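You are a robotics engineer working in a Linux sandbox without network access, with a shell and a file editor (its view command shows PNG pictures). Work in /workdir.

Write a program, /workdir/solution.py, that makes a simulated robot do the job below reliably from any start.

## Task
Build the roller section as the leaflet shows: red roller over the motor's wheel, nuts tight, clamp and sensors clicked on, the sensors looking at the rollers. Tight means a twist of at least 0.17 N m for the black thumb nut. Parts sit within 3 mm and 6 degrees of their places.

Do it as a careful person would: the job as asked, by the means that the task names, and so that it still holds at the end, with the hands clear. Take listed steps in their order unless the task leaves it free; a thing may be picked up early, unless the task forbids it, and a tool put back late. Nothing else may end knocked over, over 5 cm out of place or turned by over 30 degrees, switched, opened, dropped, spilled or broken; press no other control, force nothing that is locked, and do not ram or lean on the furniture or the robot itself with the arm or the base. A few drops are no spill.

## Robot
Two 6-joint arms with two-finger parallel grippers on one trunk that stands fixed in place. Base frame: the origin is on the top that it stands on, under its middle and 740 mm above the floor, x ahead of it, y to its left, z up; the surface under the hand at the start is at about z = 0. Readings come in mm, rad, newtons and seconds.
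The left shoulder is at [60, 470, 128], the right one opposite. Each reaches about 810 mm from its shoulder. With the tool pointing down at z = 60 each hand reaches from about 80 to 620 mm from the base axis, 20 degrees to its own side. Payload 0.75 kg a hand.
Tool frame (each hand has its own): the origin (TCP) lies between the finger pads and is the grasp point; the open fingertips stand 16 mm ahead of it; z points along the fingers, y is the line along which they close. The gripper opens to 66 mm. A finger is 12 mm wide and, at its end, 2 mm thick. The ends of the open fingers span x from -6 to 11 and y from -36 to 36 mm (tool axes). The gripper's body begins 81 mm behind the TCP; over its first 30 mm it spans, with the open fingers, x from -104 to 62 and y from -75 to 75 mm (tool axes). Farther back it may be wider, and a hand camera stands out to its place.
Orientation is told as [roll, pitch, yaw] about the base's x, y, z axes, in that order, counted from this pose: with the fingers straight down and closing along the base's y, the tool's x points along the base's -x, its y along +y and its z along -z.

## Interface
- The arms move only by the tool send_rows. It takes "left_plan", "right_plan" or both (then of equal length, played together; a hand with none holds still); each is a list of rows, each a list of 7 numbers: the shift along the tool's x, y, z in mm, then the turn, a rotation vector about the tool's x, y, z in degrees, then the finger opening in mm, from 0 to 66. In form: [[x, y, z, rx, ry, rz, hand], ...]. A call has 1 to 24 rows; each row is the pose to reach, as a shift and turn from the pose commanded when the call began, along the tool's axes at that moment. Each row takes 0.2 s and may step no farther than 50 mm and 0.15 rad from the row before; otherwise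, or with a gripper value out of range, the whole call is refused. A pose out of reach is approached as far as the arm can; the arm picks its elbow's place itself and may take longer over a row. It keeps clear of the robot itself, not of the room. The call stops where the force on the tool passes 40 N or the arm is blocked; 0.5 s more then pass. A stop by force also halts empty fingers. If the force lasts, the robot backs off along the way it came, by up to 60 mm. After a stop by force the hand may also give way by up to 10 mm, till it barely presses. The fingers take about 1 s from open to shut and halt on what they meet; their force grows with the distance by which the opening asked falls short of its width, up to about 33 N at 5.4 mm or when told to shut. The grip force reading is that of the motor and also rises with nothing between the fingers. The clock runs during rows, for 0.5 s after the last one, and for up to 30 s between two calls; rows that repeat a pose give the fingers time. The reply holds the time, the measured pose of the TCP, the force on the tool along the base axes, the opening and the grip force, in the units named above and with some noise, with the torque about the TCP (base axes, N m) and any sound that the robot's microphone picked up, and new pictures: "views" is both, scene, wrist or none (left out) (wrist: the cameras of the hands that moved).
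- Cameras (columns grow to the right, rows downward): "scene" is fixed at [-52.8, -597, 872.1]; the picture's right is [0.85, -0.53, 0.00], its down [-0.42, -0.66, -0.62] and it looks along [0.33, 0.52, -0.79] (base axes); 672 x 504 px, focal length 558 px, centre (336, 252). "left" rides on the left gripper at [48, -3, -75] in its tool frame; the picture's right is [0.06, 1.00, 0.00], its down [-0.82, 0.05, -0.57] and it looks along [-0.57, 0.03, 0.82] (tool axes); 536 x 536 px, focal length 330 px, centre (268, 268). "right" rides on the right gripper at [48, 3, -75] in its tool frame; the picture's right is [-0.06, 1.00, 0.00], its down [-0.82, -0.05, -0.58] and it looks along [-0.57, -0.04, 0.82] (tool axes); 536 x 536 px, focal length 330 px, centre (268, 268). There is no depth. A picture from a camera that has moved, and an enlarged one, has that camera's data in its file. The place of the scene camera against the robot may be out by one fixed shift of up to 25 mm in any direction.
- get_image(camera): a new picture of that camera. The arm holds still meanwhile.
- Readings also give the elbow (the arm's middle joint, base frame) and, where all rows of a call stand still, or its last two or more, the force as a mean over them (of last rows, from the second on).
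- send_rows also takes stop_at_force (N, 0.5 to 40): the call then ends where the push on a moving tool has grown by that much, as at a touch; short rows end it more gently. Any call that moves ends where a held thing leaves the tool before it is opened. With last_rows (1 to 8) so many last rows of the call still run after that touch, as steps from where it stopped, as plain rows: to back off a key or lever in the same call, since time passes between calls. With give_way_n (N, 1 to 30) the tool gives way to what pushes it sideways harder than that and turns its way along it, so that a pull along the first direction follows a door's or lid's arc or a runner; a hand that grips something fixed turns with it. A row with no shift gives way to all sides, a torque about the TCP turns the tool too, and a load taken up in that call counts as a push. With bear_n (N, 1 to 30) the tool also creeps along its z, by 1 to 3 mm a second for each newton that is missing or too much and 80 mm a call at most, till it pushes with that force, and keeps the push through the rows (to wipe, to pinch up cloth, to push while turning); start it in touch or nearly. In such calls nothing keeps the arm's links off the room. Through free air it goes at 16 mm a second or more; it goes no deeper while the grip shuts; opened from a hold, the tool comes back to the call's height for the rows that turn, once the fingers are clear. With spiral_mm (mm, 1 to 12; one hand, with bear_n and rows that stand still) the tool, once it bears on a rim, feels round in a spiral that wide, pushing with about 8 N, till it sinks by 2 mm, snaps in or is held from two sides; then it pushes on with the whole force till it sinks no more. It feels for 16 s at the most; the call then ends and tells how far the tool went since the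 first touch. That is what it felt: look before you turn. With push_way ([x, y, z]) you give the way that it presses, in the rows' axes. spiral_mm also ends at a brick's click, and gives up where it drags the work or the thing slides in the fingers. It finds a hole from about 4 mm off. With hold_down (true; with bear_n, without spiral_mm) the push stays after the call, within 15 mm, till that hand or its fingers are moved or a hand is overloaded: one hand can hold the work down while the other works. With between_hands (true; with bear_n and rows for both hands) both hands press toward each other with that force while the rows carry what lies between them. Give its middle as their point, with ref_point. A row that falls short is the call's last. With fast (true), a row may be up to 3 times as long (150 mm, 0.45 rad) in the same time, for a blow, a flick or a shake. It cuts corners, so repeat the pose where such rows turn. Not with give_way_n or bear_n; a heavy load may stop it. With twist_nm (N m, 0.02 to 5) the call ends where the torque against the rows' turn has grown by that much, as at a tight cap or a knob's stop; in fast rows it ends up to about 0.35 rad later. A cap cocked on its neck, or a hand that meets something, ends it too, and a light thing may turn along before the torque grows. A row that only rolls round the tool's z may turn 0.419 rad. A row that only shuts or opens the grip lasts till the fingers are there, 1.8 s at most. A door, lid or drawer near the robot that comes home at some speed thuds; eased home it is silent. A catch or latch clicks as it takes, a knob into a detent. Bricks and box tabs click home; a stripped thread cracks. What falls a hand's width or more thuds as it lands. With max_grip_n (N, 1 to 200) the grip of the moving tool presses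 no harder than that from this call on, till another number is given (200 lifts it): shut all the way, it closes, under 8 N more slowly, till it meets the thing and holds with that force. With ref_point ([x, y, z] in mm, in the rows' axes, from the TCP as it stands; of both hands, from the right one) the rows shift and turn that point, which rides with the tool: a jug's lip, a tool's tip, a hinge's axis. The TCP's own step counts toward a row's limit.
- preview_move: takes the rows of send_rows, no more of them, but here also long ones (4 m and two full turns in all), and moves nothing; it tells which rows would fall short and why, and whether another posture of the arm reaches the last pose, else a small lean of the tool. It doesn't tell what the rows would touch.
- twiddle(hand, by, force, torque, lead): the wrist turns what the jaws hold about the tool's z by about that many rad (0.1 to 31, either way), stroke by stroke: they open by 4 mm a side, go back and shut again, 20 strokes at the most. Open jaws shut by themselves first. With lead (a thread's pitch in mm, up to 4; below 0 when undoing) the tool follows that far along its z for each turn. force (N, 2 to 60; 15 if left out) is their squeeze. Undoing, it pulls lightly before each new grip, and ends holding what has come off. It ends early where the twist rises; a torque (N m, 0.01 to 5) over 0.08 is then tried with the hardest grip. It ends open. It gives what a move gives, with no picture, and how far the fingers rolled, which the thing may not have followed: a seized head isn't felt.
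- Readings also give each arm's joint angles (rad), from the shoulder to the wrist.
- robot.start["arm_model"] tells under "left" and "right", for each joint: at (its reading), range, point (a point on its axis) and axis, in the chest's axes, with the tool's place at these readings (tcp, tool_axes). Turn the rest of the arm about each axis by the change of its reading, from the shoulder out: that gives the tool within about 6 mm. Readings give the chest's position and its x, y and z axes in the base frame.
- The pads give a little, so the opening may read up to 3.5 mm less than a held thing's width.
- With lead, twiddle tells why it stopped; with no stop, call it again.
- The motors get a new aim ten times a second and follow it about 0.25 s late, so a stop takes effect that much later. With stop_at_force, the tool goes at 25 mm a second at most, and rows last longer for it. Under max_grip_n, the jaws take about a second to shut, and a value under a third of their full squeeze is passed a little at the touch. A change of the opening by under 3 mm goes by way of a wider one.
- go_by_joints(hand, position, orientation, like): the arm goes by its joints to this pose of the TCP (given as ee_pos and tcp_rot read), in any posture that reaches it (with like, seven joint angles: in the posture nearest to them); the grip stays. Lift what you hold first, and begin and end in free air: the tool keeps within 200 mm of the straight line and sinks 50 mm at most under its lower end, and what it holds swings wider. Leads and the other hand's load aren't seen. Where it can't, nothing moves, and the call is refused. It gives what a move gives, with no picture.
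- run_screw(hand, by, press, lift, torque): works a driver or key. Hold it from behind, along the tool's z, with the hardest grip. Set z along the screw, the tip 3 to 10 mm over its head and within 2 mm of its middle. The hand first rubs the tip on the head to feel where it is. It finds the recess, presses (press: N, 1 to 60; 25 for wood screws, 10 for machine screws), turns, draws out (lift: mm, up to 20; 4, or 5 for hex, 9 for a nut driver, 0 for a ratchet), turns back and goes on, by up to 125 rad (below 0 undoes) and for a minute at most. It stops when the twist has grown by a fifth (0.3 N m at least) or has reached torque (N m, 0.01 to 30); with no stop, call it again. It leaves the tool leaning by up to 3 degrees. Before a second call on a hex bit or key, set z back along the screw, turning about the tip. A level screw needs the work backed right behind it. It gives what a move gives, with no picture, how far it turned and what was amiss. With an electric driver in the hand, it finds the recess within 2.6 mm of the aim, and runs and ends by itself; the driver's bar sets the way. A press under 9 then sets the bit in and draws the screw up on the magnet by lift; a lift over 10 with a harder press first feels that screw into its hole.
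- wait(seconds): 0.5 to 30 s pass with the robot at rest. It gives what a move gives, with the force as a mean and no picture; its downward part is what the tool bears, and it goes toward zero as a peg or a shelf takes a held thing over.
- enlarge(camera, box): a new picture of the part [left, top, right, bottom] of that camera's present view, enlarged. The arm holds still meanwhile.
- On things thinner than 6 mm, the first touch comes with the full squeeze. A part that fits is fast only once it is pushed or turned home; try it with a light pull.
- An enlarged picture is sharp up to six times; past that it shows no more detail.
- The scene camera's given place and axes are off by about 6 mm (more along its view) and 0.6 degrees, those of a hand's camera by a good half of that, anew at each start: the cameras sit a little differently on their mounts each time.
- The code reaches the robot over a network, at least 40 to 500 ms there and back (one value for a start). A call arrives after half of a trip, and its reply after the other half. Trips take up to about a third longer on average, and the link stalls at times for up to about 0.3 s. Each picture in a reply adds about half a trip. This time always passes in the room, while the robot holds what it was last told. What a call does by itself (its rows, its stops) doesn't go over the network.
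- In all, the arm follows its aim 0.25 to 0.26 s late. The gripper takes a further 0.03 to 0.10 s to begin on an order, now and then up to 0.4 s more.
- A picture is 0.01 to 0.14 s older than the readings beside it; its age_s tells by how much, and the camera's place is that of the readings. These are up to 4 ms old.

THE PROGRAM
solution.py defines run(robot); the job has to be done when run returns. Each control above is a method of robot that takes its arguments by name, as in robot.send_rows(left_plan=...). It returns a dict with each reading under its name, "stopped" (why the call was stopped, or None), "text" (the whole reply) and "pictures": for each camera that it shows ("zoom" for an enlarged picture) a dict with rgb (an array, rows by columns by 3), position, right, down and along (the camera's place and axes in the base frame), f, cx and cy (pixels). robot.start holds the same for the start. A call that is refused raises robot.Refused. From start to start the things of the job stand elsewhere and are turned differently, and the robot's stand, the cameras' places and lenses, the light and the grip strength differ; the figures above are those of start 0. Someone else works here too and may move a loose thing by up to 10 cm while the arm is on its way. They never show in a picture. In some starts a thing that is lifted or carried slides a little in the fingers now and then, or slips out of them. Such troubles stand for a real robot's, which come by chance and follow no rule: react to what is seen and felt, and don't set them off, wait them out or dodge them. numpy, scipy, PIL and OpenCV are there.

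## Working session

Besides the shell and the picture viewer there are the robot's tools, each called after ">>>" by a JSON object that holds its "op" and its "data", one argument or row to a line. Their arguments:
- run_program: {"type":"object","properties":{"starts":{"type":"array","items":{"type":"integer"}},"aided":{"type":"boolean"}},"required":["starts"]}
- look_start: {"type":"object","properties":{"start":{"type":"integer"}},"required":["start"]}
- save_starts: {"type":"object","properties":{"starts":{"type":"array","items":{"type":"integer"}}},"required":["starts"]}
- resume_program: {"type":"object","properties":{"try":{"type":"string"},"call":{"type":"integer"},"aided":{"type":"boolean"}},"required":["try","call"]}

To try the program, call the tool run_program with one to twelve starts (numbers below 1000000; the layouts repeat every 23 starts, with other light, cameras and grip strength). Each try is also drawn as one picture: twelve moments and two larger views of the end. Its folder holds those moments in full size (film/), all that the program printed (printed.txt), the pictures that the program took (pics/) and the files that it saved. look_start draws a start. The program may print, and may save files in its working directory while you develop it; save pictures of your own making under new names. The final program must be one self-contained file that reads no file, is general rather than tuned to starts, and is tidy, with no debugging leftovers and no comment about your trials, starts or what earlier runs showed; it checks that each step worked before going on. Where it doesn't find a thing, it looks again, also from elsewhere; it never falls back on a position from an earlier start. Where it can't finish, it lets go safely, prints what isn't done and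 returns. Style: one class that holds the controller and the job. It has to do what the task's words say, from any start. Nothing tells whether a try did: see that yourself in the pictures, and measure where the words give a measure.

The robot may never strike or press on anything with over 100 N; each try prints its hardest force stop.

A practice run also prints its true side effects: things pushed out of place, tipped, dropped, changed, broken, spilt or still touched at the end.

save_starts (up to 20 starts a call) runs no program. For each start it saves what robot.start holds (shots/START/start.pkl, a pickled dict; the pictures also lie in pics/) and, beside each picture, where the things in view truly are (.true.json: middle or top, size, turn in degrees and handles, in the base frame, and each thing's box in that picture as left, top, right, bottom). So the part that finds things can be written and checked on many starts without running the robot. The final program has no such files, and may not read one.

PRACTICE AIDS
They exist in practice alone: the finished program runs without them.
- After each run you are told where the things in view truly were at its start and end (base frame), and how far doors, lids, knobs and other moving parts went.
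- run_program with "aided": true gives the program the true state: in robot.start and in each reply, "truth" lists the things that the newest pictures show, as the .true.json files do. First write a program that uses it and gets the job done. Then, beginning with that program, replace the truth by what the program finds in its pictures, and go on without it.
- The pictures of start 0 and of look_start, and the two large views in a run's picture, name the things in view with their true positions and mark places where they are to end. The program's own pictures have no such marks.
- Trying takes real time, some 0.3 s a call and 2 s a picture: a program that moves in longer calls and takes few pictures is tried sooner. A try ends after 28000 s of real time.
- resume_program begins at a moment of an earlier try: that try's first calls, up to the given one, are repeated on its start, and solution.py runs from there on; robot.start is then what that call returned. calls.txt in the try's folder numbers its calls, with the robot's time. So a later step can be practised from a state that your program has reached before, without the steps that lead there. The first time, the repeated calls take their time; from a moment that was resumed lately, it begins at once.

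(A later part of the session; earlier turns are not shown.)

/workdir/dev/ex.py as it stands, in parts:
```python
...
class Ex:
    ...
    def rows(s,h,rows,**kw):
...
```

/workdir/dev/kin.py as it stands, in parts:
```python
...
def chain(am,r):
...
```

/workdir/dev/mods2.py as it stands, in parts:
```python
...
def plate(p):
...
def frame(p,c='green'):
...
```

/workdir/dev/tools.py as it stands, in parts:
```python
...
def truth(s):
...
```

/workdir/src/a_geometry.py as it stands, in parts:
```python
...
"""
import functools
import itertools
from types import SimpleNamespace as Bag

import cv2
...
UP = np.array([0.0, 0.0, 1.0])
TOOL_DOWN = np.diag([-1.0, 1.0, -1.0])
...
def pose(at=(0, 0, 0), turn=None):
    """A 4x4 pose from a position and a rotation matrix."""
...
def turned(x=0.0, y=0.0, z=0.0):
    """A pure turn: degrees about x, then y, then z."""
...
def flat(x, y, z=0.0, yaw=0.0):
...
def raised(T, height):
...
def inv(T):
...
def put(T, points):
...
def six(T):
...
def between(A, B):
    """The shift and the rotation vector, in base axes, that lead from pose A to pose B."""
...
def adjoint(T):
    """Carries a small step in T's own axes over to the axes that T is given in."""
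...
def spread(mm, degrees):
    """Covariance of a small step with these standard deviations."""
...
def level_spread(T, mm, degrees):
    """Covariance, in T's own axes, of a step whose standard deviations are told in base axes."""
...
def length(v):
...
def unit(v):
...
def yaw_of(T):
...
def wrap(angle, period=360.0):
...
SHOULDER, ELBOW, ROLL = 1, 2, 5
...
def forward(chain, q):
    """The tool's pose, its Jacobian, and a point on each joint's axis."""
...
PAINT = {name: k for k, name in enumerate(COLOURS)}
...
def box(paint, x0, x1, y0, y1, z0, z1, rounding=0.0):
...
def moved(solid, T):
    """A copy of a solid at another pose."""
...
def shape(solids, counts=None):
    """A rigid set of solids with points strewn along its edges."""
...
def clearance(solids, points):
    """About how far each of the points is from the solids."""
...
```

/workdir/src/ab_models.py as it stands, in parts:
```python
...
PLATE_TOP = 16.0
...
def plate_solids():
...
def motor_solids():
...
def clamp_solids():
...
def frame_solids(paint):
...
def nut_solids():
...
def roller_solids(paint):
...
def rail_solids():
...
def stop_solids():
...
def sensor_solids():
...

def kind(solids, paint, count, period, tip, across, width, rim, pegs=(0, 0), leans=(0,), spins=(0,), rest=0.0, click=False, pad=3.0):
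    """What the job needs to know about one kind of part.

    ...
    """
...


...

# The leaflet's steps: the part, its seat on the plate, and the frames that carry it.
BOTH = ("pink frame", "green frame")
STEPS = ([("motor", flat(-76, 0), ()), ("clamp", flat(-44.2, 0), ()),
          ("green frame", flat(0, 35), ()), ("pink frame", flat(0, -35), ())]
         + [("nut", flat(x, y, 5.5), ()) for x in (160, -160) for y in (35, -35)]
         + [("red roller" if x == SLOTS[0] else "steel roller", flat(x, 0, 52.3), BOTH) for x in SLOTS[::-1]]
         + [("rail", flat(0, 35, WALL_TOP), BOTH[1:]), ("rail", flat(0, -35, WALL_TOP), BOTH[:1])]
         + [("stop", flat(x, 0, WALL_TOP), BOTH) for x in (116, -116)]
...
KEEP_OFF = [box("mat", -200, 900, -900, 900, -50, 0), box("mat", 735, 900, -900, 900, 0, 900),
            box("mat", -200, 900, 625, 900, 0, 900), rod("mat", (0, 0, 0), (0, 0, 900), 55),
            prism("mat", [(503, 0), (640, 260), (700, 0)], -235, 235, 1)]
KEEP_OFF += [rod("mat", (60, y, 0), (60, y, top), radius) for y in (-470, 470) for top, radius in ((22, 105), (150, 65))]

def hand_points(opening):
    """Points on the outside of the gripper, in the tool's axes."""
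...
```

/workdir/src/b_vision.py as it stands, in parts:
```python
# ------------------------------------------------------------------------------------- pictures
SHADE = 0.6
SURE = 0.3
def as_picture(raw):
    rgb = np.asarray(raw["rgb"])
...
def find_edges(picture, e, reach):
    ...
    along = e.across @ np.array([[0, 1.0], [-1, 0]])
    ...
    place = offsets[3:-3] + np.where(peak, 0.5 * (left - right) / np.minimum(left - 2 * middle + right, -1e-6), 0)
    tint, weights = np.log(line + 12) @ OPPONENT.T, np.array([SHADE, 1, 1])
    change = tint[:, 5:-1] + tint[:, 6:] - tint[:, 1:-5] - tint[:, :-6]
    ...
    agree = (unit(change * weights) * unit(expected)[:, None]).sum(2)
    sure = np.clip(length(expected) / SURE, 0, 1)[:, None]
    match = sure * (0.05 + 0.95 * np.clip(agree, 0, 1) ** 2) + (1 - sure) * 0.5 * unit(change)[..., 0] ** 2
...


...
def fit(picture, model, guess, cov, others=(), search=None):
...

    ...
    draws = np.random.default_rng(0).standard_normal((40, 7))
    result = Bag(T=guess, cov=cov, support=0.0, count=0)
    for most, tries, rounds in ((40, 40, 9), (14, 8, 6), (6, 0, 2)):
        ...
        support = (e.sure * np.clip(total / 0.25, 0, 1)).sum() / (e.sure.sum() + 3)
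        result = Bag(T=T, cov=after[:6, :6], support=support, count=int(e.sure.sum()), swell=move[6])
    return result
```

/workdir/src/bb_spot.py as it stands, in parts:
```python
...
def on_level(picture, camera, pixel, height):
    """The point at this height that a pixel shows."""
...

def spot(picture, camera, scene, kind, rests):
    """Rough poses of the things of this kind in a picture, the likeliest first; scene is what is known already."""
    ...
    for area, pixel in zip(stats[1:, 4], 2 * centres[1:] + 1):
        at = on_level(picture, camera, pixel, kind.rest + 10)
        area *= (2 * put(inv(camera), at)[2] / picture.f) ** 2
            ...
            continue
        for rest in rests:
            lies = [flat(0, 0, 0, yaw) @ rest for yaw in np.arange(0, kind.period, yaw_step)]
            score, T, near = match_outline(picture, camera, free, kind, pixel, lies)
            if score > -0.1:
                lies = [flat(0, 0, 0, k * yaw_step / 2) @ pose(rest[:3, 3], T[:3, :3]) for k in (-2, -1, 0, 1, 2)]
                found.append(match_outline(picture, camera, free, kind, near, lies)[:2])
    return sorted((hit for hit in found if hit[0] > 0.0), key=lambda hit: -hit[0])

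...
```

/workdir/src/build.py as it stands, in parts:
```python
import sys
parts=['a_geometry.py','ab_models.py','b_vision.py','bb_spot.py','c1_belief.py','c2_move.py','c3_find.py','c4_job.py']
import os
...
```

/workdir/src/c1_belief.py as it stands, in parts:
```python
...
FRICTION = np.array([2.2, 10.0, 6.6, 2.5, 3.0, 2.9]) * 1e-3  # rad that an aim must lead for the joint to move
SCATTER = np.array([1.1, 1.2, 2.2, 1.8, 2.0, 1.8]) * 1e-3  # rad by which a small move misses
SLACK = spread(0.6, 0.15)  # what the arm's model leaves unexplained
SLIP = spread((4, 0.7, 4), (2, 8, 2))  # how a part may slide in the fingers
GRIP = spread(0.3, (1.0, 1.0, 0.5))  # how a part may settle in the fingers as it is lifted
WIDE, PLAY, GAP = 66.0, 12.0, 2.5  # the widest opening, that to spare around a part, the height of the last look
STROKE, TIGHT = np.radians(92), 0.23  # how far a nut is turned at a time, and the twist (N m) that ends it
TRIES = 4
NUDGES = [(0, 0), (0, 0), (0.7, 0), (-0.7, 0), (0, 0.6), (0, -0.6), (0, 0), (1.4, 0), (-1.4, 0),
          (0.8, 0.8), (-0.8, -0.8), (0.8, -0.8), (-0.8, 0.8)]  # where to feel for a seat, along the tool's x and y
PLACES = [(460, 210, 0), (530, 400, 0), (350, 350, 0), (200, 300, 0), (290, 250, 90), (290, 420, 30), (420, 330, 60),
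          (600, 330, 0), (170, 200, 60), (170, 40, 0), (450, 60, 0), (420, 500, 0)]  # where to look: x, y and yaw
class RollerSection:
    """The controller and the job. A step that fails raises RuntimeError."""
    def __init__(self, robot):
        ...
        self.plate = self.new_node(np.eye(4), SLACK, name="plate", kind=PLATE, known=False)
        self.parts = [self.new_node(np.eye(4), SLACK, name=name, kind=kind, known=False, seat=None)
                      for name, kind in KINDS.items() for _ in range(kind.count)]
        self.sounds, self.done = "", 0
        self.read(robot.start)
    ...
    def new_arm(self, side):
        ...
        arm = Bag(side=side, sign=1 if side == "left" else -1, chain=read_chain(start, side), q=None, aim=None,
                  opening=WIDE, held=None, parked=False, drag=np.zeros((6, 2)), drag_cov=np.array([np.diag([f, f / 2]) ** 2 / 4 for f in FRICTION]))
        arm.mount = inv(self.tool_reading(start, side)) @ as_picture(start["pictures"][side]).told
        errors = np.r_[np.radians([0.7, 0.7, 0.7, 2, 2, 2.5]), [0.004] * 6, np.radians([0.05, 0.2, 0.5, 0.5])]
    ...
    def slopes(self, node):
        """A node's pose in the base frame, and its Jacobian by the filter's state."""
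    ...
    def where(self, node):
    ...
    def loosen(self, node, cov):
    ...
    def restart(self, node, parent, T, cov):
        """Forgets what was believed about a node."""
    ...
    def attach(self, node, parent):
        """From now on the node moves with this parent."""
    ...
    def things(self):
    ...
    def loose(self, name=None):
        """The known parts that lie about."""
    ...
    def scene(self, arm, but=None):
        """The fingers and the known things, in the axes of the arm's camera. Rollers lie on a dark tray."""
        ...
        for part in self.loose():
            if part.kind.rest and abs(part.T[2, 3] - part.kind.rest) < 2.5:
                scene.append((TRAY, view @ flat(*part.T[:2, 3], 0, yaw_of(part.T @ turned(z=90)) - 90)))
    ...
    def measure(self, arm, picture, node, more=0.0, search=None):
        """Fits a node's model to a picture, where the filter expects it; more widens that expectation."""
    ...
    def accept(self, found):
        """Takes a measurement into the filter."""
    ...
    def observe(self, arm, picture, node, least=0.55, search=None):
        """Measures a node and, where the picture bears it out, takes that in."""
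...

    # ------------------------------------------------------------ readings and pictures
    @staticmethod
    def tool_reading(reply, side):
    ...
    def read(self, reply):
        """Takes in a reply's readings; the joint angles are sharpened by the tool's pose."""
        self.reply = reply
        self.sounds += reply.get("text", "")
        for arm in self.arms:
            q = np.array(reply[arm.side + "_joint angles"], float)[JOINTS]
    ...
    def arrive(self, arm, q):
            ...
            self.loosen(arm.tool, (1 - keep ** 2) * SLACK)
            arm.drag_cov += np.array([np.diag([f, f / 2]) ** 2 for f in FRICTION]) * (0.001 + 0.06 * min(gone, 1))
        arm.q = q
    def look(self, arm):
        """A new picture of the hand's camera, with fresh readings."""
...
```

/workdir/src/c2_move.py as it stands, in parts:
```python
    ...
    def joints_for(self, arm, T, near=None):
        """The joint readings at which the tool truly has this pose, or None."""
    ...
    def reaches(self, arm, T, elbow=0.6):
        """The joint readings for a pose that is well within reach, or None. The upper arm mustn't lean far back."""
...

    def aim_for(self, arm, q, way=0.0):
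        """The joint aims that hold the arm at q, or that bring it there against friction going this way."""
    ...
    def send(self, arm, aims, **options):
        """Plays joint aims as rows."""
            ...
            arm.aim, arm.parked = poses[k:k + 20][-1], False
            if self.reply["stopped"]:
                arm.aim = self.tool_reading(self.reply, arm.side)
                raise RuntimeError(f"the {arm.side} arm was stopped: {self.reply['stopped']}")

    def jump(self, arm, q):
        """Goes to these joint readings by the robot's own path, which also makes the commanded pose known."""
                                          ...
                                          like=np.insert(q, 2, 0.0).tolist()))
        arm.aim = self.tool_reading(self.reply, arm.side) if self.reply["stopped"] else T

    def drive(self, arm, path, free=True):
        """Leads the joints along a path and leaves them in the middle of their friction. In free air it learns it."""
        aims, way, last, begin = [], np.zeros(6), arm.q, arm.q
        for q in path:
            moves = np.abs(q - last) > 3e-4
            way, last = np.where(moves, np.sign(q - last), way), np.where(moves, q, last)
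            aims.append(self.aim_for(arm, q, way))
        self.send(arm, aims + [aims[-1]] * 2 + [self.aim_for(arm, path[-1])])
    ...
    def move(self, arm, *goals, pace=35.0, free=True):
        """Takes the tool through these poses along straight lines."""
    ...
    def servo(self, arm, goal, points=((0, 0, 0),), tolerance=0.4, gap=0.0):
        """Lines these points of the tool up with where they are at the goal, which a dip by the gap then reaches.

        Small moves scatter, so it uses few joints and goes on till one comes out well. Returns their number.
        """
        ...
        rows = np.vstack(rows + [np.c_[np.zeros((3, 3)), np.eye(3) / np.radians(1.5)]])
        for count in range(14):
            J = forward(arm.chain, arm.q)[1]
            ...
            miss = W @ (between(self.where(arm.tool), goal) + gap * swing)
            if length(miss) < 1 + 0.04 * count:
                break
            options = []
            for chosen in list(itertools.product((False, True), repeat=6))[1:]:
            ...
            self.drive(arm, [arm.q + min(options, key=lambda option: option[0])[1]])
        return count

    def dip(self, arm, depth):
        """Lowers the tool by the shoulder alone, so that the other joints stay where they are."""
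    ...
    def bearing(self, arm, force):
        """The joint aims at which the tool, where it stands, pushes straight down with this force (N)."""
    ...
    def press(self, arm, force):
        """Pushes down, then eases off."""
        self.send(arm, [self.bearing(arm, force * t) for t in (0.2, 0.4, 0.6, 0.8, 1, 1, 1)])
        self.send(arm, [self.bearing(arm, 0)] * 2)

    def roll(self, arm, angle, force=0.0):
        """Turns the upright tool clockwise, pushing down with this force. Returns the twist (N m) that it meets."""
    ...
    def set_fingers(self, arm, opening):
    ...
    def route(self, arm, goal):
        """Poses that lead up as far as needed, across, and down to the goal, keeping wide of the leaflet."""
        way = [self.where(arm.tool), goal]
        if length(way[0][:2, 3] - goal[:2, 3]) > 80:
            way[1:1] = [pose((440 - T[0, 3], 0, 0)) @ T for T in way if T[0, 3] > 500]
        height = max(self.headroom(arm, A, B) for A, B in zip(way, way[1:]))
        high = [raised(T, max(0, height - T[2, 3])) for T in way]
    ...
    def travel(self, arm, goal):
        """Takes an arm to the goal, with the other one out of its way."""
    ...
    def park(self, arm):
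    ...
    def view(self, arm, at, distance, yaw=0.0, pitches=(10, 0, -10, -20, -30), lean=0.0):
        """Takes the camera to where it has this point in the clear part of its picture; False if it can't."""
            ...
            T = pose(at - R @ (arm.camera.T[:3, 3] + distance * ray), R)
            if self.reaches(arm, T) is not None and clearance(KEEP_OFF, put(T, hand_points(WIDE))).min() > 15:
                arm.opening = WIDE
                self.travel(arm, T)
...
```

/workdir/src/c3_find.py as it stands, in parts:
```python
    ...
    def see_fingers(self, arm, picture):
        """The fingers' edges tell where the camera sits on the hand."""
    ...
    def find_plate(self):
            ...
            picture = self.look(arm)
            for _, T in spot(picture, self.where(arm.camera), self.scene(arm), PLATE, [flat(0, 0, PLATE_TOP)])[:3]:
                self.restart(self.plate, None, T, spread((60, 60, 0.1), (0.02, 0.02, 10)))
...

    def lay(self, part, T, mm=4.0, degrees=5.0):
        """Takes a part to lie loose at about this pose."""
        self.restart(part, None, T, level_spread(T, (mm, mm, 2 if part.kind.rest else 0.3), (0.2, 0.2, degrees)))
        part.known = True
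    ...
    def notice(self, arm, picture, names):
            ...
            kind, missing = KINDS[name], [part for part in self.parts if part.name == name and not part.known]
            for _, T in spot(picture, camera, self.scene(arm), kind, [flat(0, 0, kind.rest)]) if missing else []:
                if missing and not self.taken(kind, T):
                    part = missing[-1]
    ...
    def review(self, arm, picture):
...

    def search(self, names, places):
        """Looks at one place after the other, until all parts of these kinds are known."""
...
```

```bash
cd /workdir/src; cp -r /workdir/src /workdir/src_017; python - <<'E'
def sub(f,*pairs):
    s=open(f).read()
    for a,b in zip(pairs[::2],pairs[1::2]):
        assert s.count(a)==1,(f,a,s.count(a))
        s=s.replace(a,b)
    open(f,'w').write(s)
sub('b_vision.py',"SHADE = 0.6\nSURE = 0.3\n","","np.array([SHADE, 1, 1])","np.array([0.25, 1, 1])","length(expected) / SURE","length(expected) / 0.17",
 "result = Bag(T=guess, cov=cov, support=0.0, count=0)","result = Bag(T=guess, cov=cov, support=0.0, count=0, slopes=np.zeros((1, 6)))",
 "count=int(e.sure.sum()), swell=move[6])","count=int(e.sure.sum()), slopes=e.slopes[:, :6], swell=move[6])")
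s=open('ab_models.py').read()
a=s.index('def kind(solids'); b=s.index("# The leaflet's steps")
s=s[:a]+'''def grasps(tip, across, width, leans=(0,), spins=(0,), pad=3.0):
    """Poses of the tool on a part: the fingertips go to tip and close along the axis across, on this width.

    The hand may lean about the closing line, and spin about the y of a round part.
    """
    return [Bag(width=width, T=turned(y=spin) @ pose(tip + UP * 5 * abs(np.sin(np.radians(lean))))
                @ turned(y=lean, z=flip + 90 * (across == "x")) @ pose(turn=TOOL_DOWN) @ pose((-pad, 0, -FINGERTIP[2])))
            for flip in (0, 180) for lean in leans for spin in spins]


def kind(solids, paint, count, period, holds, rim, pegs=(0, 0), spins=(0,), rests=(0.0,), click=False):
    """What the job needs to know about one kind of part.

    paint: the colour to look for; period: the turn after which it looks the same; rim: its height over its seat when
    it first touches; pegs: this point and its opposite must be in line then; rests: the heights at which it may lie.
    """
    turns = [turned(y=spin, z=yaw) for yaw in range(0, 360, period) for spin in spins]
    return Bag(model=shape(solids), paint=PAINT[paint], count=count, period=period, grasps=holds, turns=turns, rim=rim,
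               pegs=np.outer((-1, 1), np.r_[pegs, 0.0]), rests=rests, click=click)


def frame_kind(paint):
    return kind(frame_solids(paint), paint, 1, 180, grasps((0, 0, 40), "y", 8, TILTS), 17, (160, 0))


def roller_kind(paint, count):
    holds = grasps((0, 0, -6), "x", 22, (0, -14, 14, -28, 28), TILTS[:7])
    return kind(roller_solids(paint), paint, count, 180, holds, 13, (0, 35), TILTS[:7], (ON_TRAY, 11.0))


FINGERTIP = np.array([3.0, 0.0, 16.0])
TILTS = (0, -8, 8, -16, 16, -24, 24, -32, 32)
PLATE = kind(plate_solids(), "plate", 1, 360, [], 0, rests=(PLATE_TOP,))
TRAY = shape([box("tray", -25, 25, -42, 42, 0, 3.9)])
ON_TRAY = 15.0
CRADLES = [pose((x, y, 0)) for x in (-50, 0, 50) for y in (-100, 0, 100) if x or y]  # a roller's neighbours in the tray
KINDS = {
    "pink frame": frame_kind("pink"),
    "green frame": frame_kind("green"),
    "rail": kind(rail_solids(), "purple", 2, 180, grasps((0, 0, 3), "y", 12, TILTS), 8.7, (76, 0)),
    "stop": kind(stop_solids(), "yellow", 2, 180, grasps((0, 0, 5), "x", 14, TILTS), 8.7, (0, 35)),
    "red roller": roller_kind("red", 1),
    "clamp": kind(clamp_solids(), "pink", 1, 180, grasps((0, 0, 18), "y", 44) + grasps((0, 0, 20), "x", 16, TILTS),
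                  7.5, (0, 18), click=True),
    "sensor": kind(sensor_solids(), "white", 2, 360, grasps((0, 0, 10), "x", 26, TILTS[:5]), 10, (8, 0), click=True),
    "motor": kind(motor_solids(), "gear", 1, 360, grasps((11, 0, 9), "y", 24), 5, (40, 0)),
    "steel roller": roller_kind("steel", 5),
    "nut": kind(nut_solids(), "black", 4, 30, grasps((0, 0, 8), "y", 24, pad=0.5), 11.5),
}

'''+s[b:]
s=s.replace("for top, radius in ((22, 105), (150, 65))]","for top, radius in ((50, 105), (150, 65))]")
open('ab_models.py','w').write(s)
sub('bb_spot.py',"def spot(picture, camera, scene, kind, rests):","def spot(picture, camera, scene, kind):",
 "at = on_level(picture, camera, pixel, kind.rest + 10)","at = on_level(picture, camera, pixel, kind.rests[0] + 10)",
 """        for rest in rests:
            lies = [flat(0, 0, 0, yaw) @ rest for yaw in np.arange(0, kind.period, yaw_step)]""","""        for rest in kind.rests:
            lies = [flat(0, 0, rest, yaw) for yaw in np.arange(0, kind.period, yaw_step)]""",
 "lies = [flat(0, 0, 0, k * yaw_step / 2) @ pose(rest[:3, 3], T[:3, :3]) for k in (-2, -1, 0, 1, 2)]","lies = [flat(0, 0, rest, yaw_of(T) + k * yaw_step / 2) for k in (-2, -1, 0, 1, 2)]",
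 "return sorted((hit for hit in found if hit[0] > 0.0), key=lambda hit: -hit[0])","return [T for score, T in sorted(found, key=lambda hit: -hit[0]) if score > 0]")
sub('c1_belief.py',
 "SLIP = spread((4, 0.7, 4), (2, 8, 2))","SLIP = spread((4, 0.7, 4), (2, 10, 2))",
 "WIDE, PLAY, GAP = 66.0, 12.0, 2.5","WIDE, PLAY, GAP = 66.0, 12.0, 3.5",
 "TRIES = 4","TRIES = 5",
 'self.sounds, self.done = "", 0','self.clicked, self.done = False, 0',
 """opening=WIDE, held=None, parked=False, drag=np.zeros((6, 2)), drag_cov=np.array([np.diag([f, f / 2]) ** 2 / 4 for f in FRICTION]))
""","""opening=WIDE, held=None, grasp=None, parked=False, margin=0.0)
        arm.foot = arm.chain.point[0] * (1, 1, 0)
""",
 "name=name, kind=kind, known=False, seat=None)","name=name, kind=kind, known=False, seat=None, home=None)",
 "            if part.kind.rest and abs(part.T[2, 3] - part.kind.rest) < 2.5:","            if ON_TRAY in part.kind.rests and abs(part.T[2, 3] - ON_TRAY) < 2:",
 """    # ------------------------------------------------------------ readings and pictures
""",'''    def follow(self, arm, picture, part, more):
        """Measures a part that should have stayed put but may have shifted, with this covariance. Returns its support."""
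        firm, free = self.measure(arm, picture, part), self.measure(arm, picture, part, more)
        pixels = np.percentile(np.abs(free.slopes @ six(inv(firm.T) @ free.T)), 90)
        found = free if free.support > firm.support + (0.05 if pixels > 1.5 else 0.12) else firm
        if found.support > 0.3:
            self.accept(found)
        return found.support

    # ------------------------------------------------------------ readings and pictures
''',
 """        self.sounds += reply.get("text", "")
""","""        for sound in re.findall(r"snap|pop", str(reply.get("heard"))):
            self.clicked = sound == "snap"
""",
 "            arm.drag_cov += np.array([np.diag([f, f / 2]) ** 2 for f in FRICTION]) * (0.001 + 0.06 * min(gone, 1))","            arm.drag_cov += DRAG_COV * (0.004 + 0.24 * min(gone, 1))",
 "SLACK = spread(0.6","DRAG_COV = np.array([np.diag([f / 2, f / 4]) ** 2 for f in FRICTION])  # of the middle and the size of that lead\nSLACK = spread(0.6",
 "        arm.foot = arm.chain.point[0] * (1, 1, 0)\n","        arm.foot, arm.drag, arm.drag_cov = arm.chain.point[0] * (1, 1, 0), np.zeros((6, 2)), DRAG_COV.copy()\n")
sub('a_geometry.py',"import itertools\n","import itertools\nimport re\n")
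sub('c2_move.py',
 '''    def aim_for(self''','''    def foot_gap(self, arm, q, opening):
        """How far the fingers are from the zone round the arm's foot that the robot keeps them out of."""
        roots = [(x, s * (13 + opening / 2), -36.5) for x in (-12.5, 12.5) for s in (-1, 1)]
        points = put(forward(arm.chain, q)[0], roots) - arm.foot
        return np.hypot(length(points[:, :2]), np.maximum(points[:, 2] - 55, 0)).min() - 127 - arm.margin

    def aim_for(self''',
 '''            if self.reply["stopped"]:
                arm.aim = self.tool_reading(self.reply, arm.side)
                raise RuntimeError(f"the {arm.side} arm was stopped: {self.reply['stopped']}")
''','''            if self.reply["stopped"] or "out of reach" in self.reply["text"]:
                arm.aim = self.tool_reading(self.reply, arm.side)
                arm.margin += 5 * (self.foot_gap(arm, arm.q, arm.opening) < 20)
                raise RuntimeError(f"the {arm.side} arm didn't get there: {self.reply['stopped'] or 'out of reach'}")
''',
 '''        arm.aim = self.tool_reading(self.reply, arm.side) if self.reply["stopped"] else T
''','''        arm.aim = self.tool_reading(self.reply, arm.side) if self.reply["stopped"] else T

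    def start_afresh(self, arm, lift):
        """Lifts the tool, makes sure of its commanded pose and forgets what was learned about the friction."""
        with contextlib.suppress(RuntimeError):
            self.move(arm, raised(self.where(arm.tool), lift), pace=10, free=False)
        arm.drag, arm.drag_cov = np.zeros((6, 2)), DRAG_COV.copy()
        self.jump(arm, arm.q)
''',
 "Small moves scatter, so it uses few joints and goes on till one comes out well. Returns their number.","Small moves scatter, so it uses few joints and goes on till one comes out well.",
 "        for count in range(14):","        for count in range(20):",
 """            if length(miss) < 1 + 0.04 * count:
                break
""","""            if length(miss) < 1 + 0.04 * count + 0.2 * max(0, count - 12):
                return
""",
 "        return count\n",'        raise RuntimeError(f"the {arm.side} arm doesn\'t settle")\n',
 '''        """Pushes down, then eases off."""
        self.send(arm, [self.bearing(arm, force * t) for t in (0.2, 0.4, 0.6, 0.8, 1, 1, 1)])
        self.send(arm, [self.bearing(arm, 0)] * 2)
''','''        """Pushes down, then eases off to a light touch, slowly enough that the hand doesn't spring up."""
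        self.send(arm, [self.bearing(arm, force * t) for t in (0.2, 0.4, 0.6, 0.8, 1, 1, 1)])
        self.send(arm, [self.bearing(arm, light) for light in np.linspace(force, 2, 7)[1:]])
''',
 '''keeping wide of the leaflet."""''','''keeping wide of the leaflet and the foot."""''',
 '''            way[1:1] = [pose((440 - T[0, 3], 0, 0)) @ T for T in way if T[0, 3] > 500]
''','''            for T in way[:]:
                out = (T[:3, 3] - arm.foot) * (1, 1, 0)
                if T[0, 3] > 500 or length(out) < 190:
                    way.insert(-1, pose((440 - T[0, 3], 0, 0) if T[0, 3] > 500 else unit(out) * 215 - out) @ T)
''',
 '''            if self.reaches(arm, T) is not None and clearance(KEEP_OFF, put(T, hand_points(WIDE))).min() > 15:
''','''            q, room = self.reaches(arm, T), clearance(KEEP_OFF, put(T, hand_points(WIDE))).min()
            if q is not None and min(room, self.foot_gap(arm, q, WIDE)) > 15:
''')
sub('a_geometry.py',"import functools\n","import contextlib\nimport functools\n")
sub('c3_find.py',
 "for _, T in spot(picture, self.where(arm.camera), self.scene(arm), PLATE, [flat(0, 0, PLATE_TOP)])[:3]:","for T in spot(picture, self.where(arm.camera), self.scene(arm), PLATE)[:3]:",
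 '''    def lay(self, part, T, mm=4.0, degrees=5.0):''','''    def lay(self, part, T):''',
 "level_spread(T, (mm, mm, 2 if part.kind.rest else 0.3), (0.2, 0.2, degrees))","level_spread(T, (4, 4, 0.3), (0.2, 0.2, 5))",
 '''            for _, T in spot(picture, camera, self.scene(arm), kind, [flat(0, 0, kind.rest)]) if missing else []:
''','''            beside = [red.T @ cradle for red in self.loose("red roller") for cradle in CRADLES if name == "steel roller"]
            for T in beside + spot(picture, camera, self.scene(arm), kind) if missing else []:
''',
 '''    def search(self''','''    def face(self, arm, picture, part):
        """Of the two ways round that a part may lie, takes the one that the picture bears out better."""
        lies, supports = [part.T, part.T @ turned(z=180)], []
        for T in lies:
            self.lay(part, T)
            supports.append(self.measure(arm, picture, part).support)
        self.lay(part, lies[np.argmax(supports)])

    def search(self''')
E
cat > c4_job.py <<'E'

    # ------------------------------------------------------------ choosing a way
    def obstacles(self, near, but):
        """The solids that a hand at this point has to keep off."""
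        placed = [(node, self.where(node)) for node in self.things() if node is not but]
        solids = [moved(s, T) for node, T in placed if length(T[:2, 3] - near[:2]) < 300 for s in node.kind.model.solids]
        return KEEP_OFF[1:] + [s for s in solids if length(np.clip(near, s.corners.min(0), s.corners.max(0)) - near) < 110]

    def effort(self, arm, T, kind, width, obstacles):
        """How awkward it is to have the tool at this pose, and above it; infinite if it can't be."""
        tilt = np.degrees(np.arccos(np.clip(-T[2, 2], -1, 1)))
        high = raised(T, max(45, 75 + np.ptp(kind.model.corners[:, 2]) - T[2, 3]))
        if tilt > 37 or length(put(high, (0, 0, -200)) - arm.chain.point[SHOULDER]) > 640:
            return np.inf
        q = self.reaches(arm, T)
        if q is None or self.reaches(arm, high, 0.4) is None:
            return np.inf
        room = clearance(obstacles, put(T, hand_points(width + PLAY))).min()
        cramped = 4 * np.exp(-room / 5) + 4 * np.exp(-self.foot_gap(arm, q, width + PLAY) / 8)
        return tilt / 20 + 0.2 * q[ROLL] ** 2 + 8 * max(0, 1.25 - q[ELBOW]) ** 2 + cramped

    def ways(self, parts, seat):
        """Ways for one hand to take one of these loose parts to a seat, the best first."""
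        kind, ways, taking = parts[0].kind, [], {}
        around = [self.obstacles(part.T[:3, 3], part) for part in parts]
        there = self.obstacles(seat[:3, 3], parts[0])
        for arm, grasp in itertools.product(self.arms, kind.grasps):
            placing = self.effort(arm, seat @ grasp.T, kind, grasp.width, there)
            for (k, part), turn in itertools.product(enumerate(parts), kind.turns) if placing < np.inf else []:
                T = part.T @ turn @ grasp.T
                key = (arm.side, k, grasp.width, *T.round(2).ravel())
                if key not in taking:
                    level = abs(T[2, 1]) < 0.1 or len(kind.rests) == 1
                    taking[key] = self.effort(arm, T, kind, grasp.width, around[k]) if level else np.inf
                if taking[key] < np.inf:
                    ways.append(Bag(cost=placing + taking[key], arm=arm, part=part, turn=turn, grasp=grasp, spot=None))
        return sorted(ways, key=lambda way: way.cost)

    def relays(self, parts, seat):
        """Ways to put one of these parts down in front of the plate, where a hand can take it on to its seat."""
        kind, found = parts[0].kind, []
        size = length(kind.model.corners[:, :2]).max()
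        spots = [np.array([x, y, 8.0]) for y in (0, 30, -30, 60, -60) for x in (165, 135, 195)]
        room = lambda at: min(35, clearance(self.obstacles(at, None), at[None])[0] - size)
        for at in sorted(spots, key=lambda at: -room(at)):
            for yaw in range(-90, -90 + kind.period, 30):
                spot = flat(*at[:2], kind.rests[-1], yaw)
                if clearance(self.obstacles(at, None), put(spot, kind.model.rows[::10, :3])).min() > 10:
                    for onward in self.ways([Bag(kind=kind, T=spot)], seat)[:1]:
                        for way in self.ways(parts, spot)[:1]:
                            way.cost, way.spot = way.cost + onward.cost + 4, spot
                            found.append(way)
            if found:
                break
        return found

    def choose(self, parts, seat):
        ways = self.ways(parts, seat)[:1]
        if not ways or ways[0].cost > 8:
            ways += self.relays(parts, seat)
        if not ways:
            raise RuntimeError(f"the {parts[0].name} is out of reach")
        return min(ways, key=lambda way: way.cost)

    # ------------------------------------------------------------ handling parts
    def pick(self, way):
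        """Grips a loose part and lifts it a little. False if it no longer lies where it was seen."""
        arm, part, grasp = way.arm, way.part, way.grasp
        kind, seen = part.kind, part.T @ way.turn
        self.lay(part, seen)
        goal = lambda height: raised(self.where(part) @ grasp.T, height)
        top = put(seen, kind.model.corners)[:, 2].max() - put(goal(0), FINGERTIP)[2]
        arm.opening = WIDE
        self.travel(arm, goal(top + 35))
        picture = self.look(arm)
        if kind.period == 360:
            self.face(arm, picture, part)
        self.review(arm, picture)
        part.known = part.known and self.observe(arm, picture, part, 0.5)
        if not part.known or (np.abs(between(seen, part.T)) > (20, 20, 20, 0.3, 0.3, 0.3)).any():
            return False
        arm.opening = min(WIDE, grasp.width + PLAY)
        for height in (top + 5, 0):
            self.move(arm, goal(height), pace=15)
            if not self.observe(arm, self.look(arm), part, 0.45):
                self.move(arm, goal(top + 35), pace=15)
                return False
        self.servo(arm, goal(0), tolerance=0.7)
        arm.held, arm.grasp = part, grasp
        if not self.over_plate(part):
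            part.home = part.T
        self.set_fingers(arm, 0)
        if not self.grips(arm):
            raise RuntimeError(f"the {part.name} isn't gripped as it should be")
        self.loosen(part, level_spread(part.T, (1.5, 1.5, 0.1), (0.3, 0.3, 2)))
        self.observe(arm, self.look(arm), part, 0.4)
        self.attach(part, arm.tool)
        self.loosen(part, self.in_fingers(part, GRIP))
        for T in self.way_out(arm, self.where(part)):
            self.move(arm, T, pace=10)
        return True

    def way_out(self, arm, T):
        """Tool poses that draw the held part, lying at T, out from under the edge of the arm's foot."""
        tool = T @ inv(arm.held.T)
        near = length(put(T, arm.held.kind.model.corners)[:, :2] - arm.foot[:2]).min()
        along = unit(tool[:3, 0] * (1, 1, 0))
        out = along * np.sign(along @ (tool[:3, 3] - arm.foot)) * min(30, 145 - near)
        return [raised(tool, 8), pose(out) @ raised(tool, 9)] if near < 140 else []

    def grips(self, arm):
        return arm.opening == 0 and -4.5 < arm.width - arm.grasp.width < 2.5

    def over_plate(self, part):
        x, y, z = put(inv(self.plate.T), self.where(part)[:3, 3])
        return abs(x) < 185 and -60 < y < 80 and z > -5

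    @staticmethod
    def in_fingers(part, cov):
        """A covariance that is told in the tool's axes, in those of the held part."""
        carry = adjoint(inv(part.T))
        return carry @ cov @ carry.T

    def track(self, arm, picture):
        """Measures how the held part sits in the fingers; a long slide takes more than one round."""
        return any(self.follow(arm, picture, arm.held, self.in_fingers(arm.held, SLIP)) > least for least in (0.6, 0.5, 0.42))

    def sight(self, arm, guides):
        """Looks at the held part and at what it goes onto."""
        picture = self.look(arm)
        if not any([self.observe(arm, picture, node) for node in [self.plate] + guides]):
            raise RuntimeError("the plate can't be made out")
        if not self.track(arm, picture):
            raise RuntimeError(f"the {arm.held.name} can't be made out in the fingers")

    def seat_pose(self, kind, seat, guides):
        """Where a seat is in the base frame, given how the frames that carry it have come to sit."""
        pegs = put(seat, kind.pegs)
        if guides:
            nearest = [min(guides, key=lambda frame: abs(frame.seat[1, 3] - peg[1])) for peg in pegs]
            shifts = np.array([put(frame.T @ inv(frame.seat), peg) - peg for frame, peg in zip(nearest, pegs)])
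            span = pegs[1] - pegs[0]
            yaw = np.degrees(np.cross(span, shifts[1] - shifts[0])[2] / (span @ span))
            seat = seat @ flat(*shifts.mean(0)[:2], 0, yaw)
        return self.where(self.plate) @ seat

    def insert(self, arm, seat, guides):
        """Lines the held part up over its seat and dips it, here and there if need be, till it goes in."""
        part, kind = arm.held, arm.held.kind
        aside = 4 * np.sign(seat[1, 3]) * ("frame" in part.name)
        goal = lambda height, y=0.0: self.seat_pose(kind, seat, guides) @ pose((0, y, height)) @ inv(part.T)
        heights = lambda: put(inv(self.seat_pose(kind, seat, guides)) @ self.where(part), kind.pegs)[:, 2]
        self.travel(arm, goal(kind.rim + 26, aside))
        self.sight(arm, guides)
        if self.has_slid(arm):
            raise RuntimeError(f"the {part.name} has slid too far in the fingers")
        self.move(arm, goal(kind.rim + GAP + 2, aside), pace=12)
        for nudge in NUDGES:
            for _ in range(2):
                for _ in range(4):
                    if heights().min() < kind.rim + 1.5:
                        self.dip(arm, heights().min() - kind.rim - GAP - 0.5)
                self.sight(arm, guides)
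                target = flat(*goal(0)[:2, :2] @ nudge) @ goal(kind.rim)
                far = length(between(self.where(arm.tool), target)[:2]) > 2
                self.servo(arm, target, put(part.T, kind.pegs), 0.35, GAP)
                if not far:
                    break
            for _ in range(2):
                if heights().mean() > kind.rim - 3:
                    self.dip(arm, heights().mean() - kind.rim + 4.5)
            self.touched(arm)
            self.sight(arm, guides)
            if heights().max() < kind.rim - 1.7:
                if part.name == "nut" or self.push_home(arm, goal(0), guides, heights):
                    return
                self.move(arm, goal(kind.rim + GAP + 1), pace=5, free=False)
            self.touched(arm)
        raise RuntimeError(f"the {part.name} doesn't go onto its seat")

    def has_slid(self, arm):
        """Whether the held part sits so far off its grasp that it had better be gripped anew."""
        off = six(inv(arm.held.T @ arm.grasp.T))
        return length(off[:3]) > 6 or length(off[3:]) > np.radians(5 if arm.held.name == "nut" else 12)

    def touched(self, arm):
        """A touch may have bent the arm and shifted the held part a little."""
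        self.loosen(arm.tool, SLACK / 4)
        self.loosen(arm.held, self.in_fingers(arm.held, SLIP / 400))

    def push_home(self, arm, goal, guides, heights):
        """Lowers a part that has entered its seat and presses it. True if it is down and, where it should, has clicked."""
        self.clicked = False
        self.move(arm, goal, pace=5, free=False)
        for force in (18, 28) if arm.held.kind.click else (6,):
            self.press(arm, force)
            if self.clicked:
                break
        self.touched(arm)
        self.sight(arm, guides)
        return self.clicked if arm.held.kind.click else heights().max() < 1.7

    def tighten(self, arm, part):
        """Runs a nut down its stud, stroke by stroke as the frame leaves room, till it takes the twist."""
        start = self.where(self.plate) @ part.seat @ flat(0, 0, 0.5, np.degrees(STROKE / 2)) @ arm.grasp.T
        for _ in range(45):
            self.set_fingers(arm, arm.grasp.width + 8)
            self.roll(arm, between(start, self.where(arm.tool))[5])
            if length(between(start, self.where(arm.tool))[:3] * (1, 1, 0.7)) > 1.3:
                self.move(arm, start)
            self.set_fingers(arm, 0)
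            if not self.grips(arm):
                break
            if self.roll(arm, 0.06) > TIGHT or self.roll(arm, STROKE - 0.06, 2) > TIGHT and self.roll(arm, 0.06) > TIGHT:
                return
        raise RuntimeError("the nut doesn't get tight")

    def release(self, arm):
        """Opens the fingers and lifts them clear of the part."""
        arm.held = None
        self.set_fingers(arm, min(WIDE, arm.grasp.width + PLAY - 2))
        self.move(arm, raised(self.where(arm.tool), 30), pace=10)

    def set_down(self, arm, spot):
        """Puts the held part on the table."""
        part = arm.held
        goal = lambda height: raised(spot, height) @ inv(part.T)
        self.travel(arm, raised((self.way_out(arm, spot) or [goal(9)])[-1], 16))
        self.track(arm, self.look(arm))
        self.move(arm, *self.way_out(arm, spot)[::-1], goal(-1), pace=5, free=False)
        self.lay(part, flat(*self.where(part)[:2, 3], spot[2, 3], yaw_of(self.where(part))))
        self.release(arm)

    def inspect(self, arm, part):
        """Checks that a part sits in its place, if in doubt from more sides. If it doesn't, it counts as loose."""
        corners = part.kind.model.corners * ((0, 0, 1) if part.name == "nut" else 1)
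        levers = length(np.cross(part.kind.model.corners[:, None], np.eye(3))).max(0)
        play = spread(0.6, np.degrees(0.5 / levers) + (0, 0, 10 * (part.name == "nut")))
        at, yaw = put(self.plate.T, part.seat[:3, 3]), yaw_of(self.where(arm.tool) @ pose(turn=TOOL_DOWN))
        arm.opening = WIDE
        self.move(arm, raised(self.where(arm.tool), 25))
        for swing in (None, 45, -45):
            if swing is None or self.view(arm, at, 190, wrap(yaw, 180) + swing):
                picture = self.look(arm)
                self.observe(arm, picture, self.plate)
                self.restart(part, self.plate, part.seat, play)
                seen = self.follow(arm, picture, part, 25 * play) > 0.5
                if seen and np.abs(put(part.T, corners) - put(part.seat, corners)).max() < 2.2:
                    return
        part.seat, part.known = None, seen
        self.attach(part, None)
        raise RuntimeError(f"the {part.name} doesn't sit right")

    def fetch(self, name, seat):
        """Gets a part of this kind into a hand that can take it to the seat, if need be by way of the table."""
        for _ in range(8):
            for part in self.parts:
                if part.name == name and not part.known and part.T[0, 3]:
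                    self.search([name], [(*part.T[:2, 3], yaw) for yaw in (0, 60)])
            if not self.loose(name):
                self.search([name], [(x, sign * y, yaw) for sign in (-1, 1) for x, y, yaw in PLACES])
            if not self.loose(name):
                raise RuntimeError(f"no {name} is found")
            way = self.choose([part for part in self.loose(name) if self.over_plate(part)] or self.loose(name), seat)
            if self.pick(way):
                if way.spot is None:
                    return way.arm
                self.set_down(way.arm, way.spot)
        raise RuntimeError(f"the {name} can't be picked up")

    def recover(self):
        """After a failure: puts back what a hand still holds, or notes where it has lost it."""
        for arm in self.arms:
            part = arm.held
            if part and not (self.grips(arm) and part.parent is arm.tool):
                self.attach(part, None)
                part.seat, part.known = None, False
                self.release(arm)
            if not arm.parked:
                self.start_afresh(arm, 25)
            if arm.held:
                self.set_down(arm, part.home)

    def mount(self, name, seat, carriers):
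        """One step of the leaflet."""
        guides = [part for part in self.parts if part.name in carriers]
        arm = self.fetch(name, self.seat_pose(KINDS[name], seat, guides))
        part = arm.held
        self.insert(arm, seat, guides)
        if name == "nut":
            self.press(arm, 4)
            self.roll(arm, STROKE / 2, 2)
        self.attach(part, self.plate)
        part.seat = seat
        if name == "nut":
            self.tighten(arm, part)
            part.seat = seat @ turned(z=yaw_of(inv(self.plate.T) @ self.where(arm.tool)))
        self.release(arm)
        if part.kind.click and not self.clicked:
            part.seat = None
            self.attach(part, None)
            raise RuntimeError(f"the {name} has come loose")
        self.inspect(arm, part)

    def attempt(self, action, *arguments):
        """Tries something until it works, tidying up after each failure."""
        for count in range(TRIES):
            try:
                if count:
                    self.recover()
                return action(*arguments)
            except (RuntimeError, self.robot.Refused) as trouble:
                if count == TRIES - 1:
                    raise RuntimeError(trouble) from None

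    def prepare(self):
        for arm in self.arms:
            self.see_fingers(arm, as_picture(self.robot.start["pictures"][arm.side]))
            self.jump(arm, self.joints_for(arm, raised(self.where(arm.tool), 5)))

    def withdraw(self):
        for arm in self.arms:
            self.park(arm)

    def build(self):
        try:
            self.prepare()
            self.attempt(self.find_plate)
            for arm in self.arms:
                self.attempt(self.calibrate, arm)
            self.attempt(self.survey)
            for name, seat, carriers in STEPS:
                self.attempt(self.mount, name, seat, carriers)
                self.done += 1
            print("The roller section is built.")
        except RuntimeError as trouble:
            print(f"Stopped, as {trouble}. Not mounted:", ", ".join(name for name, _, _ in STEPS[self.done:]))
            with contextlib.suppress(RuntimeError):
                self.attempt(self.recover)
        with contextlib.suppress(RuntimeError):
            self.attempt(self.withdraw)


def run(robot):
    RollerSection(robot).build()
E
python build.py; cd ../dev; sed -i 's/k.rest,/k.rests[0],/' tools.py; cat > plan_test.py <<'E'
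from tools import *
class R: pass
only=[a for a in sys.argv[1:] if not a.isdigit()]
for s in [int(a) for a in sys.argv[1:] if a.isdigit()]:
    r=R(); r.start=start(s); job=RollerSection(r)
    job.plate.known=True; job.plate.T=flat(308,40,16,-90)
    for n,T in truth(s):
        p=[p for p in job.parts if p.name==n and not p.known][0]; job.lay(p,T)
    for name,seat,car in STEPS:
        if not job.loose(name): continue
        t0=time.time(); S=job.plate.T@seat
        if only and not any(o in name for o in only):
            p=job.loose(name)[0]; p.parent=job.plate; p.T=seat; continue
        try: w=job.choose(job.loose(name),S)
        except RuntimeError as e: print(s,e); continue
        T=w.part.T@w.turn@w.grasp.T; U=(S if w.spot is None else w.spot)@w.grasp.T; q=job.reaches(w.arm,T)
        print(s,name,'%s cost %.1f w %d pick tilt %.0f gap %.0f q %s place tilt %.0f q %s'%(w.arm.side[0],w.cost,w.grasp.width,np.degrees(np.arccos(-T[2,2]-1e-9)),job.foot_gap(w.arm,q,w.grasp.width+PLAY),q[[1,2,5]],np.degrees(np.arccos(-U[2,2]-1e-9)),job.reaches(w.arm,U)[[1,2,5]]),'' if w.spot is None else 'RELAY %s %d'%(w.spot[:2,3],yaw_of(w.spot)),'%.1fs'%(time.time()-t0))
        w.part.parent=job.plate; w.part.T=seat
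E
(python plan_test.py clamp 8 9 10 13 14 17 20 > /tmp/o1; python plan_test.py roller 10 >> /tmp/o1) & python plan_test.py roller 16 17 22 > /tmp/o2; wait; cat /tmp/o1 /tmp/o2
```

```text
8 clamp r cost 7.5 w 16 pick tilt 16 gap 11 q [-0.26  2.59  0.21] place tilt 16 q [0.7  1.17 0.7 ] RELAY [165.   0.] -59 9.4s
9 clamp r cost 6.2 w 16 pick tilt 8 gap 16 q [-0.34  2.63  0.25] place tilt 8 q [0.62 1.3  0.75] RELAY [165.   0.] -59 8.8s
10 clamp r cost 8.7 w 44 pick tilt 0 gap 1 q [-0.54  2.76 -0.06] place tilt 0 q [ 0.55  1.42 -0.22] RELAY [165.   0.] -90 9.5s
13 clamp r cost 6.5 w 16 pick tilt 8 gap 12 q [-0.35  2.63  0.38] place tilt 8 q [0.62 1.3  0.75] RELAY [165.   0.] -59 9.6s
14 clamp r cost 5.9 w 16 pick tilt 0 gap 11 q [-0.43  2.68  0.59] place tilt 0 q [0.55 1.42 0.82] RELAY [165.   0.] -59 10.0s
17 clamp r cost 8.6 w 16 pick tilt 24 gap 9 q [-0.17  2.54  0.34] place tilt 24 q [0.66 1.29 1.06] RELAY [165.   0.] -90 8.5s
20 clamp r cost 4.8 w 16 pick tilt 0 gap 46 q [-0.33  2.61 -0.1 ] place tilt 0 q [0.55 1.42 0.82] RELAY [165.   0.] -59 8.2s
10 steel roller l cost 1.5 w 22 pick tilt 0 gap 94 q [-0.12  2.46  0.26] place tilt 16 q [0.68 1.07 1.03]  2.8s
10 steel roller l cost 2.0 w 22 pick tilt 0 gap 128 q [0.01 2.31 0.61] place tilt 8 q [0.64 1.12 1.05]  2.9s
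10 steel roller l cost 2.0 w 22 pick tilt 0 gap 51 q [-0.22  2.56  0.89] place tilt 0 q [0.61 1.17 1.06]  2.7s
10 steel roller l cost 2.4 w 22 pick tilt 0 gap 17 q [-0.35  2.67  0.71] place tilt 0 q [0.49 1.37 1.02]  2.3s
10 steel roller l cost 4.4 w 22 pick tilt 14 gap 8 q [-0.25  2.62  0.27] place tilt 21 q [0.37 1.62 0.61]  1.7s
16 steel roller l cost 1.6 w 22 pick tilt 0 gap 101 q [-0.12  2.45  0.04] place tilt 16 q [0.68 1.07 1.03]  2.5s
16 steel roller l cost 2.1 w 22 pick tilt 0 gap 113 q [-0.05  2.38  0.43] place tilt 8 q [0.64 1.12 1.05]  2.3s
16 steel roller l cost 2.2 w 22 pick tilt 0 gap 23 q [-0.33  2.66  0.66] place tilt 0 q [0.61 1.17 1.06]  1.9s
16 steel roller l cost 3.6 w 22 pick tilt 14 gap 16 q [-0.22  2.59  0.25] place tilt 16 q [0.52 1.35 0.81]  1.7s
16 steel roller l cost 3.4 w 22 pick tilt 14 gap 15 q [-0.25  2.62  0.04] place tilt 21 q [0.37 1.62 0.61]  1.3s
16 red roller l cost 1.6 w 22 pick tilt 0 gap 102 q [-0.1   2.43  0.25] place tilt 0 q [0.29 1.69 0.93]  1.4s
17 steel roller l cost 1.7 w 22 pick tilt 0 gap 64 q [-0.19  2.53  0.63] place tilt 16 q [0.68 1.07 1.03]  2.1s
17 steel roller l cost 2.2 w 22 pick tilt 0 gap 130 q [0.02 2.29 0.91] place tilt 8 q [0.64 1.12 1.05]  2.1s
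17 steel roller l cost 2.2 w 22 pick tilt 0 gap 82 q [-0.11  2.45  1.25] place tilt 0 q [0.61 1.17 1.06]  2.0s
17 steel roller l cost 2.1 w 22 pick tilt 0 gap 35 q [-0.27  2.61  1.17] place tilt 0 q [0.49 1.37 1.02]  1.7s
17 steel roller l cost 7.0 w 22 pick tilt 28 gap 6 q [-0.1   2.56  0.43] place tilt 28 q [0.63 1.22 0.78]  1.3s
17 red roller l cost 1.7 w 22 pick tilt 0 gap 94 q [-0.08  2.42  0.79] place tilt 0 q [0.29 1.69 0.93]  1.2s
22 steel roller l cost 1.7 w 22 pick tilt 0 gap 76 q [-0.16  2.5   0.46] place tilt 16 q [0.68 1.07 1.03]  2.1s
22 steel roller l cost 2.2 w 22 pick tilt 0 gap 129 q [0.01 2.3  0.78] place tilt 8 q [0.64 1.12 1.05]  2.3s
22 steel roller l cost 2.1 w 22 pick tilt 0 gap 67 q [-0.16  2.5   1.1 ] place tilt 0 q [0.61 1.17 1.06]  2.3s
22 steel roller l cost 2.2 w 22 pick tilt 0 gap 24 q [-0.31  2.64  0.98] place tilt 0 q [0.49 1.37 1.02]  1.9s
22 steel roller l cost 6.4 w 22 pick tilt 28 gap 9 q [-0.08  2.53  0.32] place tilt 28 q [0.63 1.22 0.78]  1.4s
22 red roller l cost 1.7 w 22 pick tilt 0 gap 98 q [-0.08  2.41  0.64] place tilt 0 q [0.29 1.69 0.93]  1.2s
```

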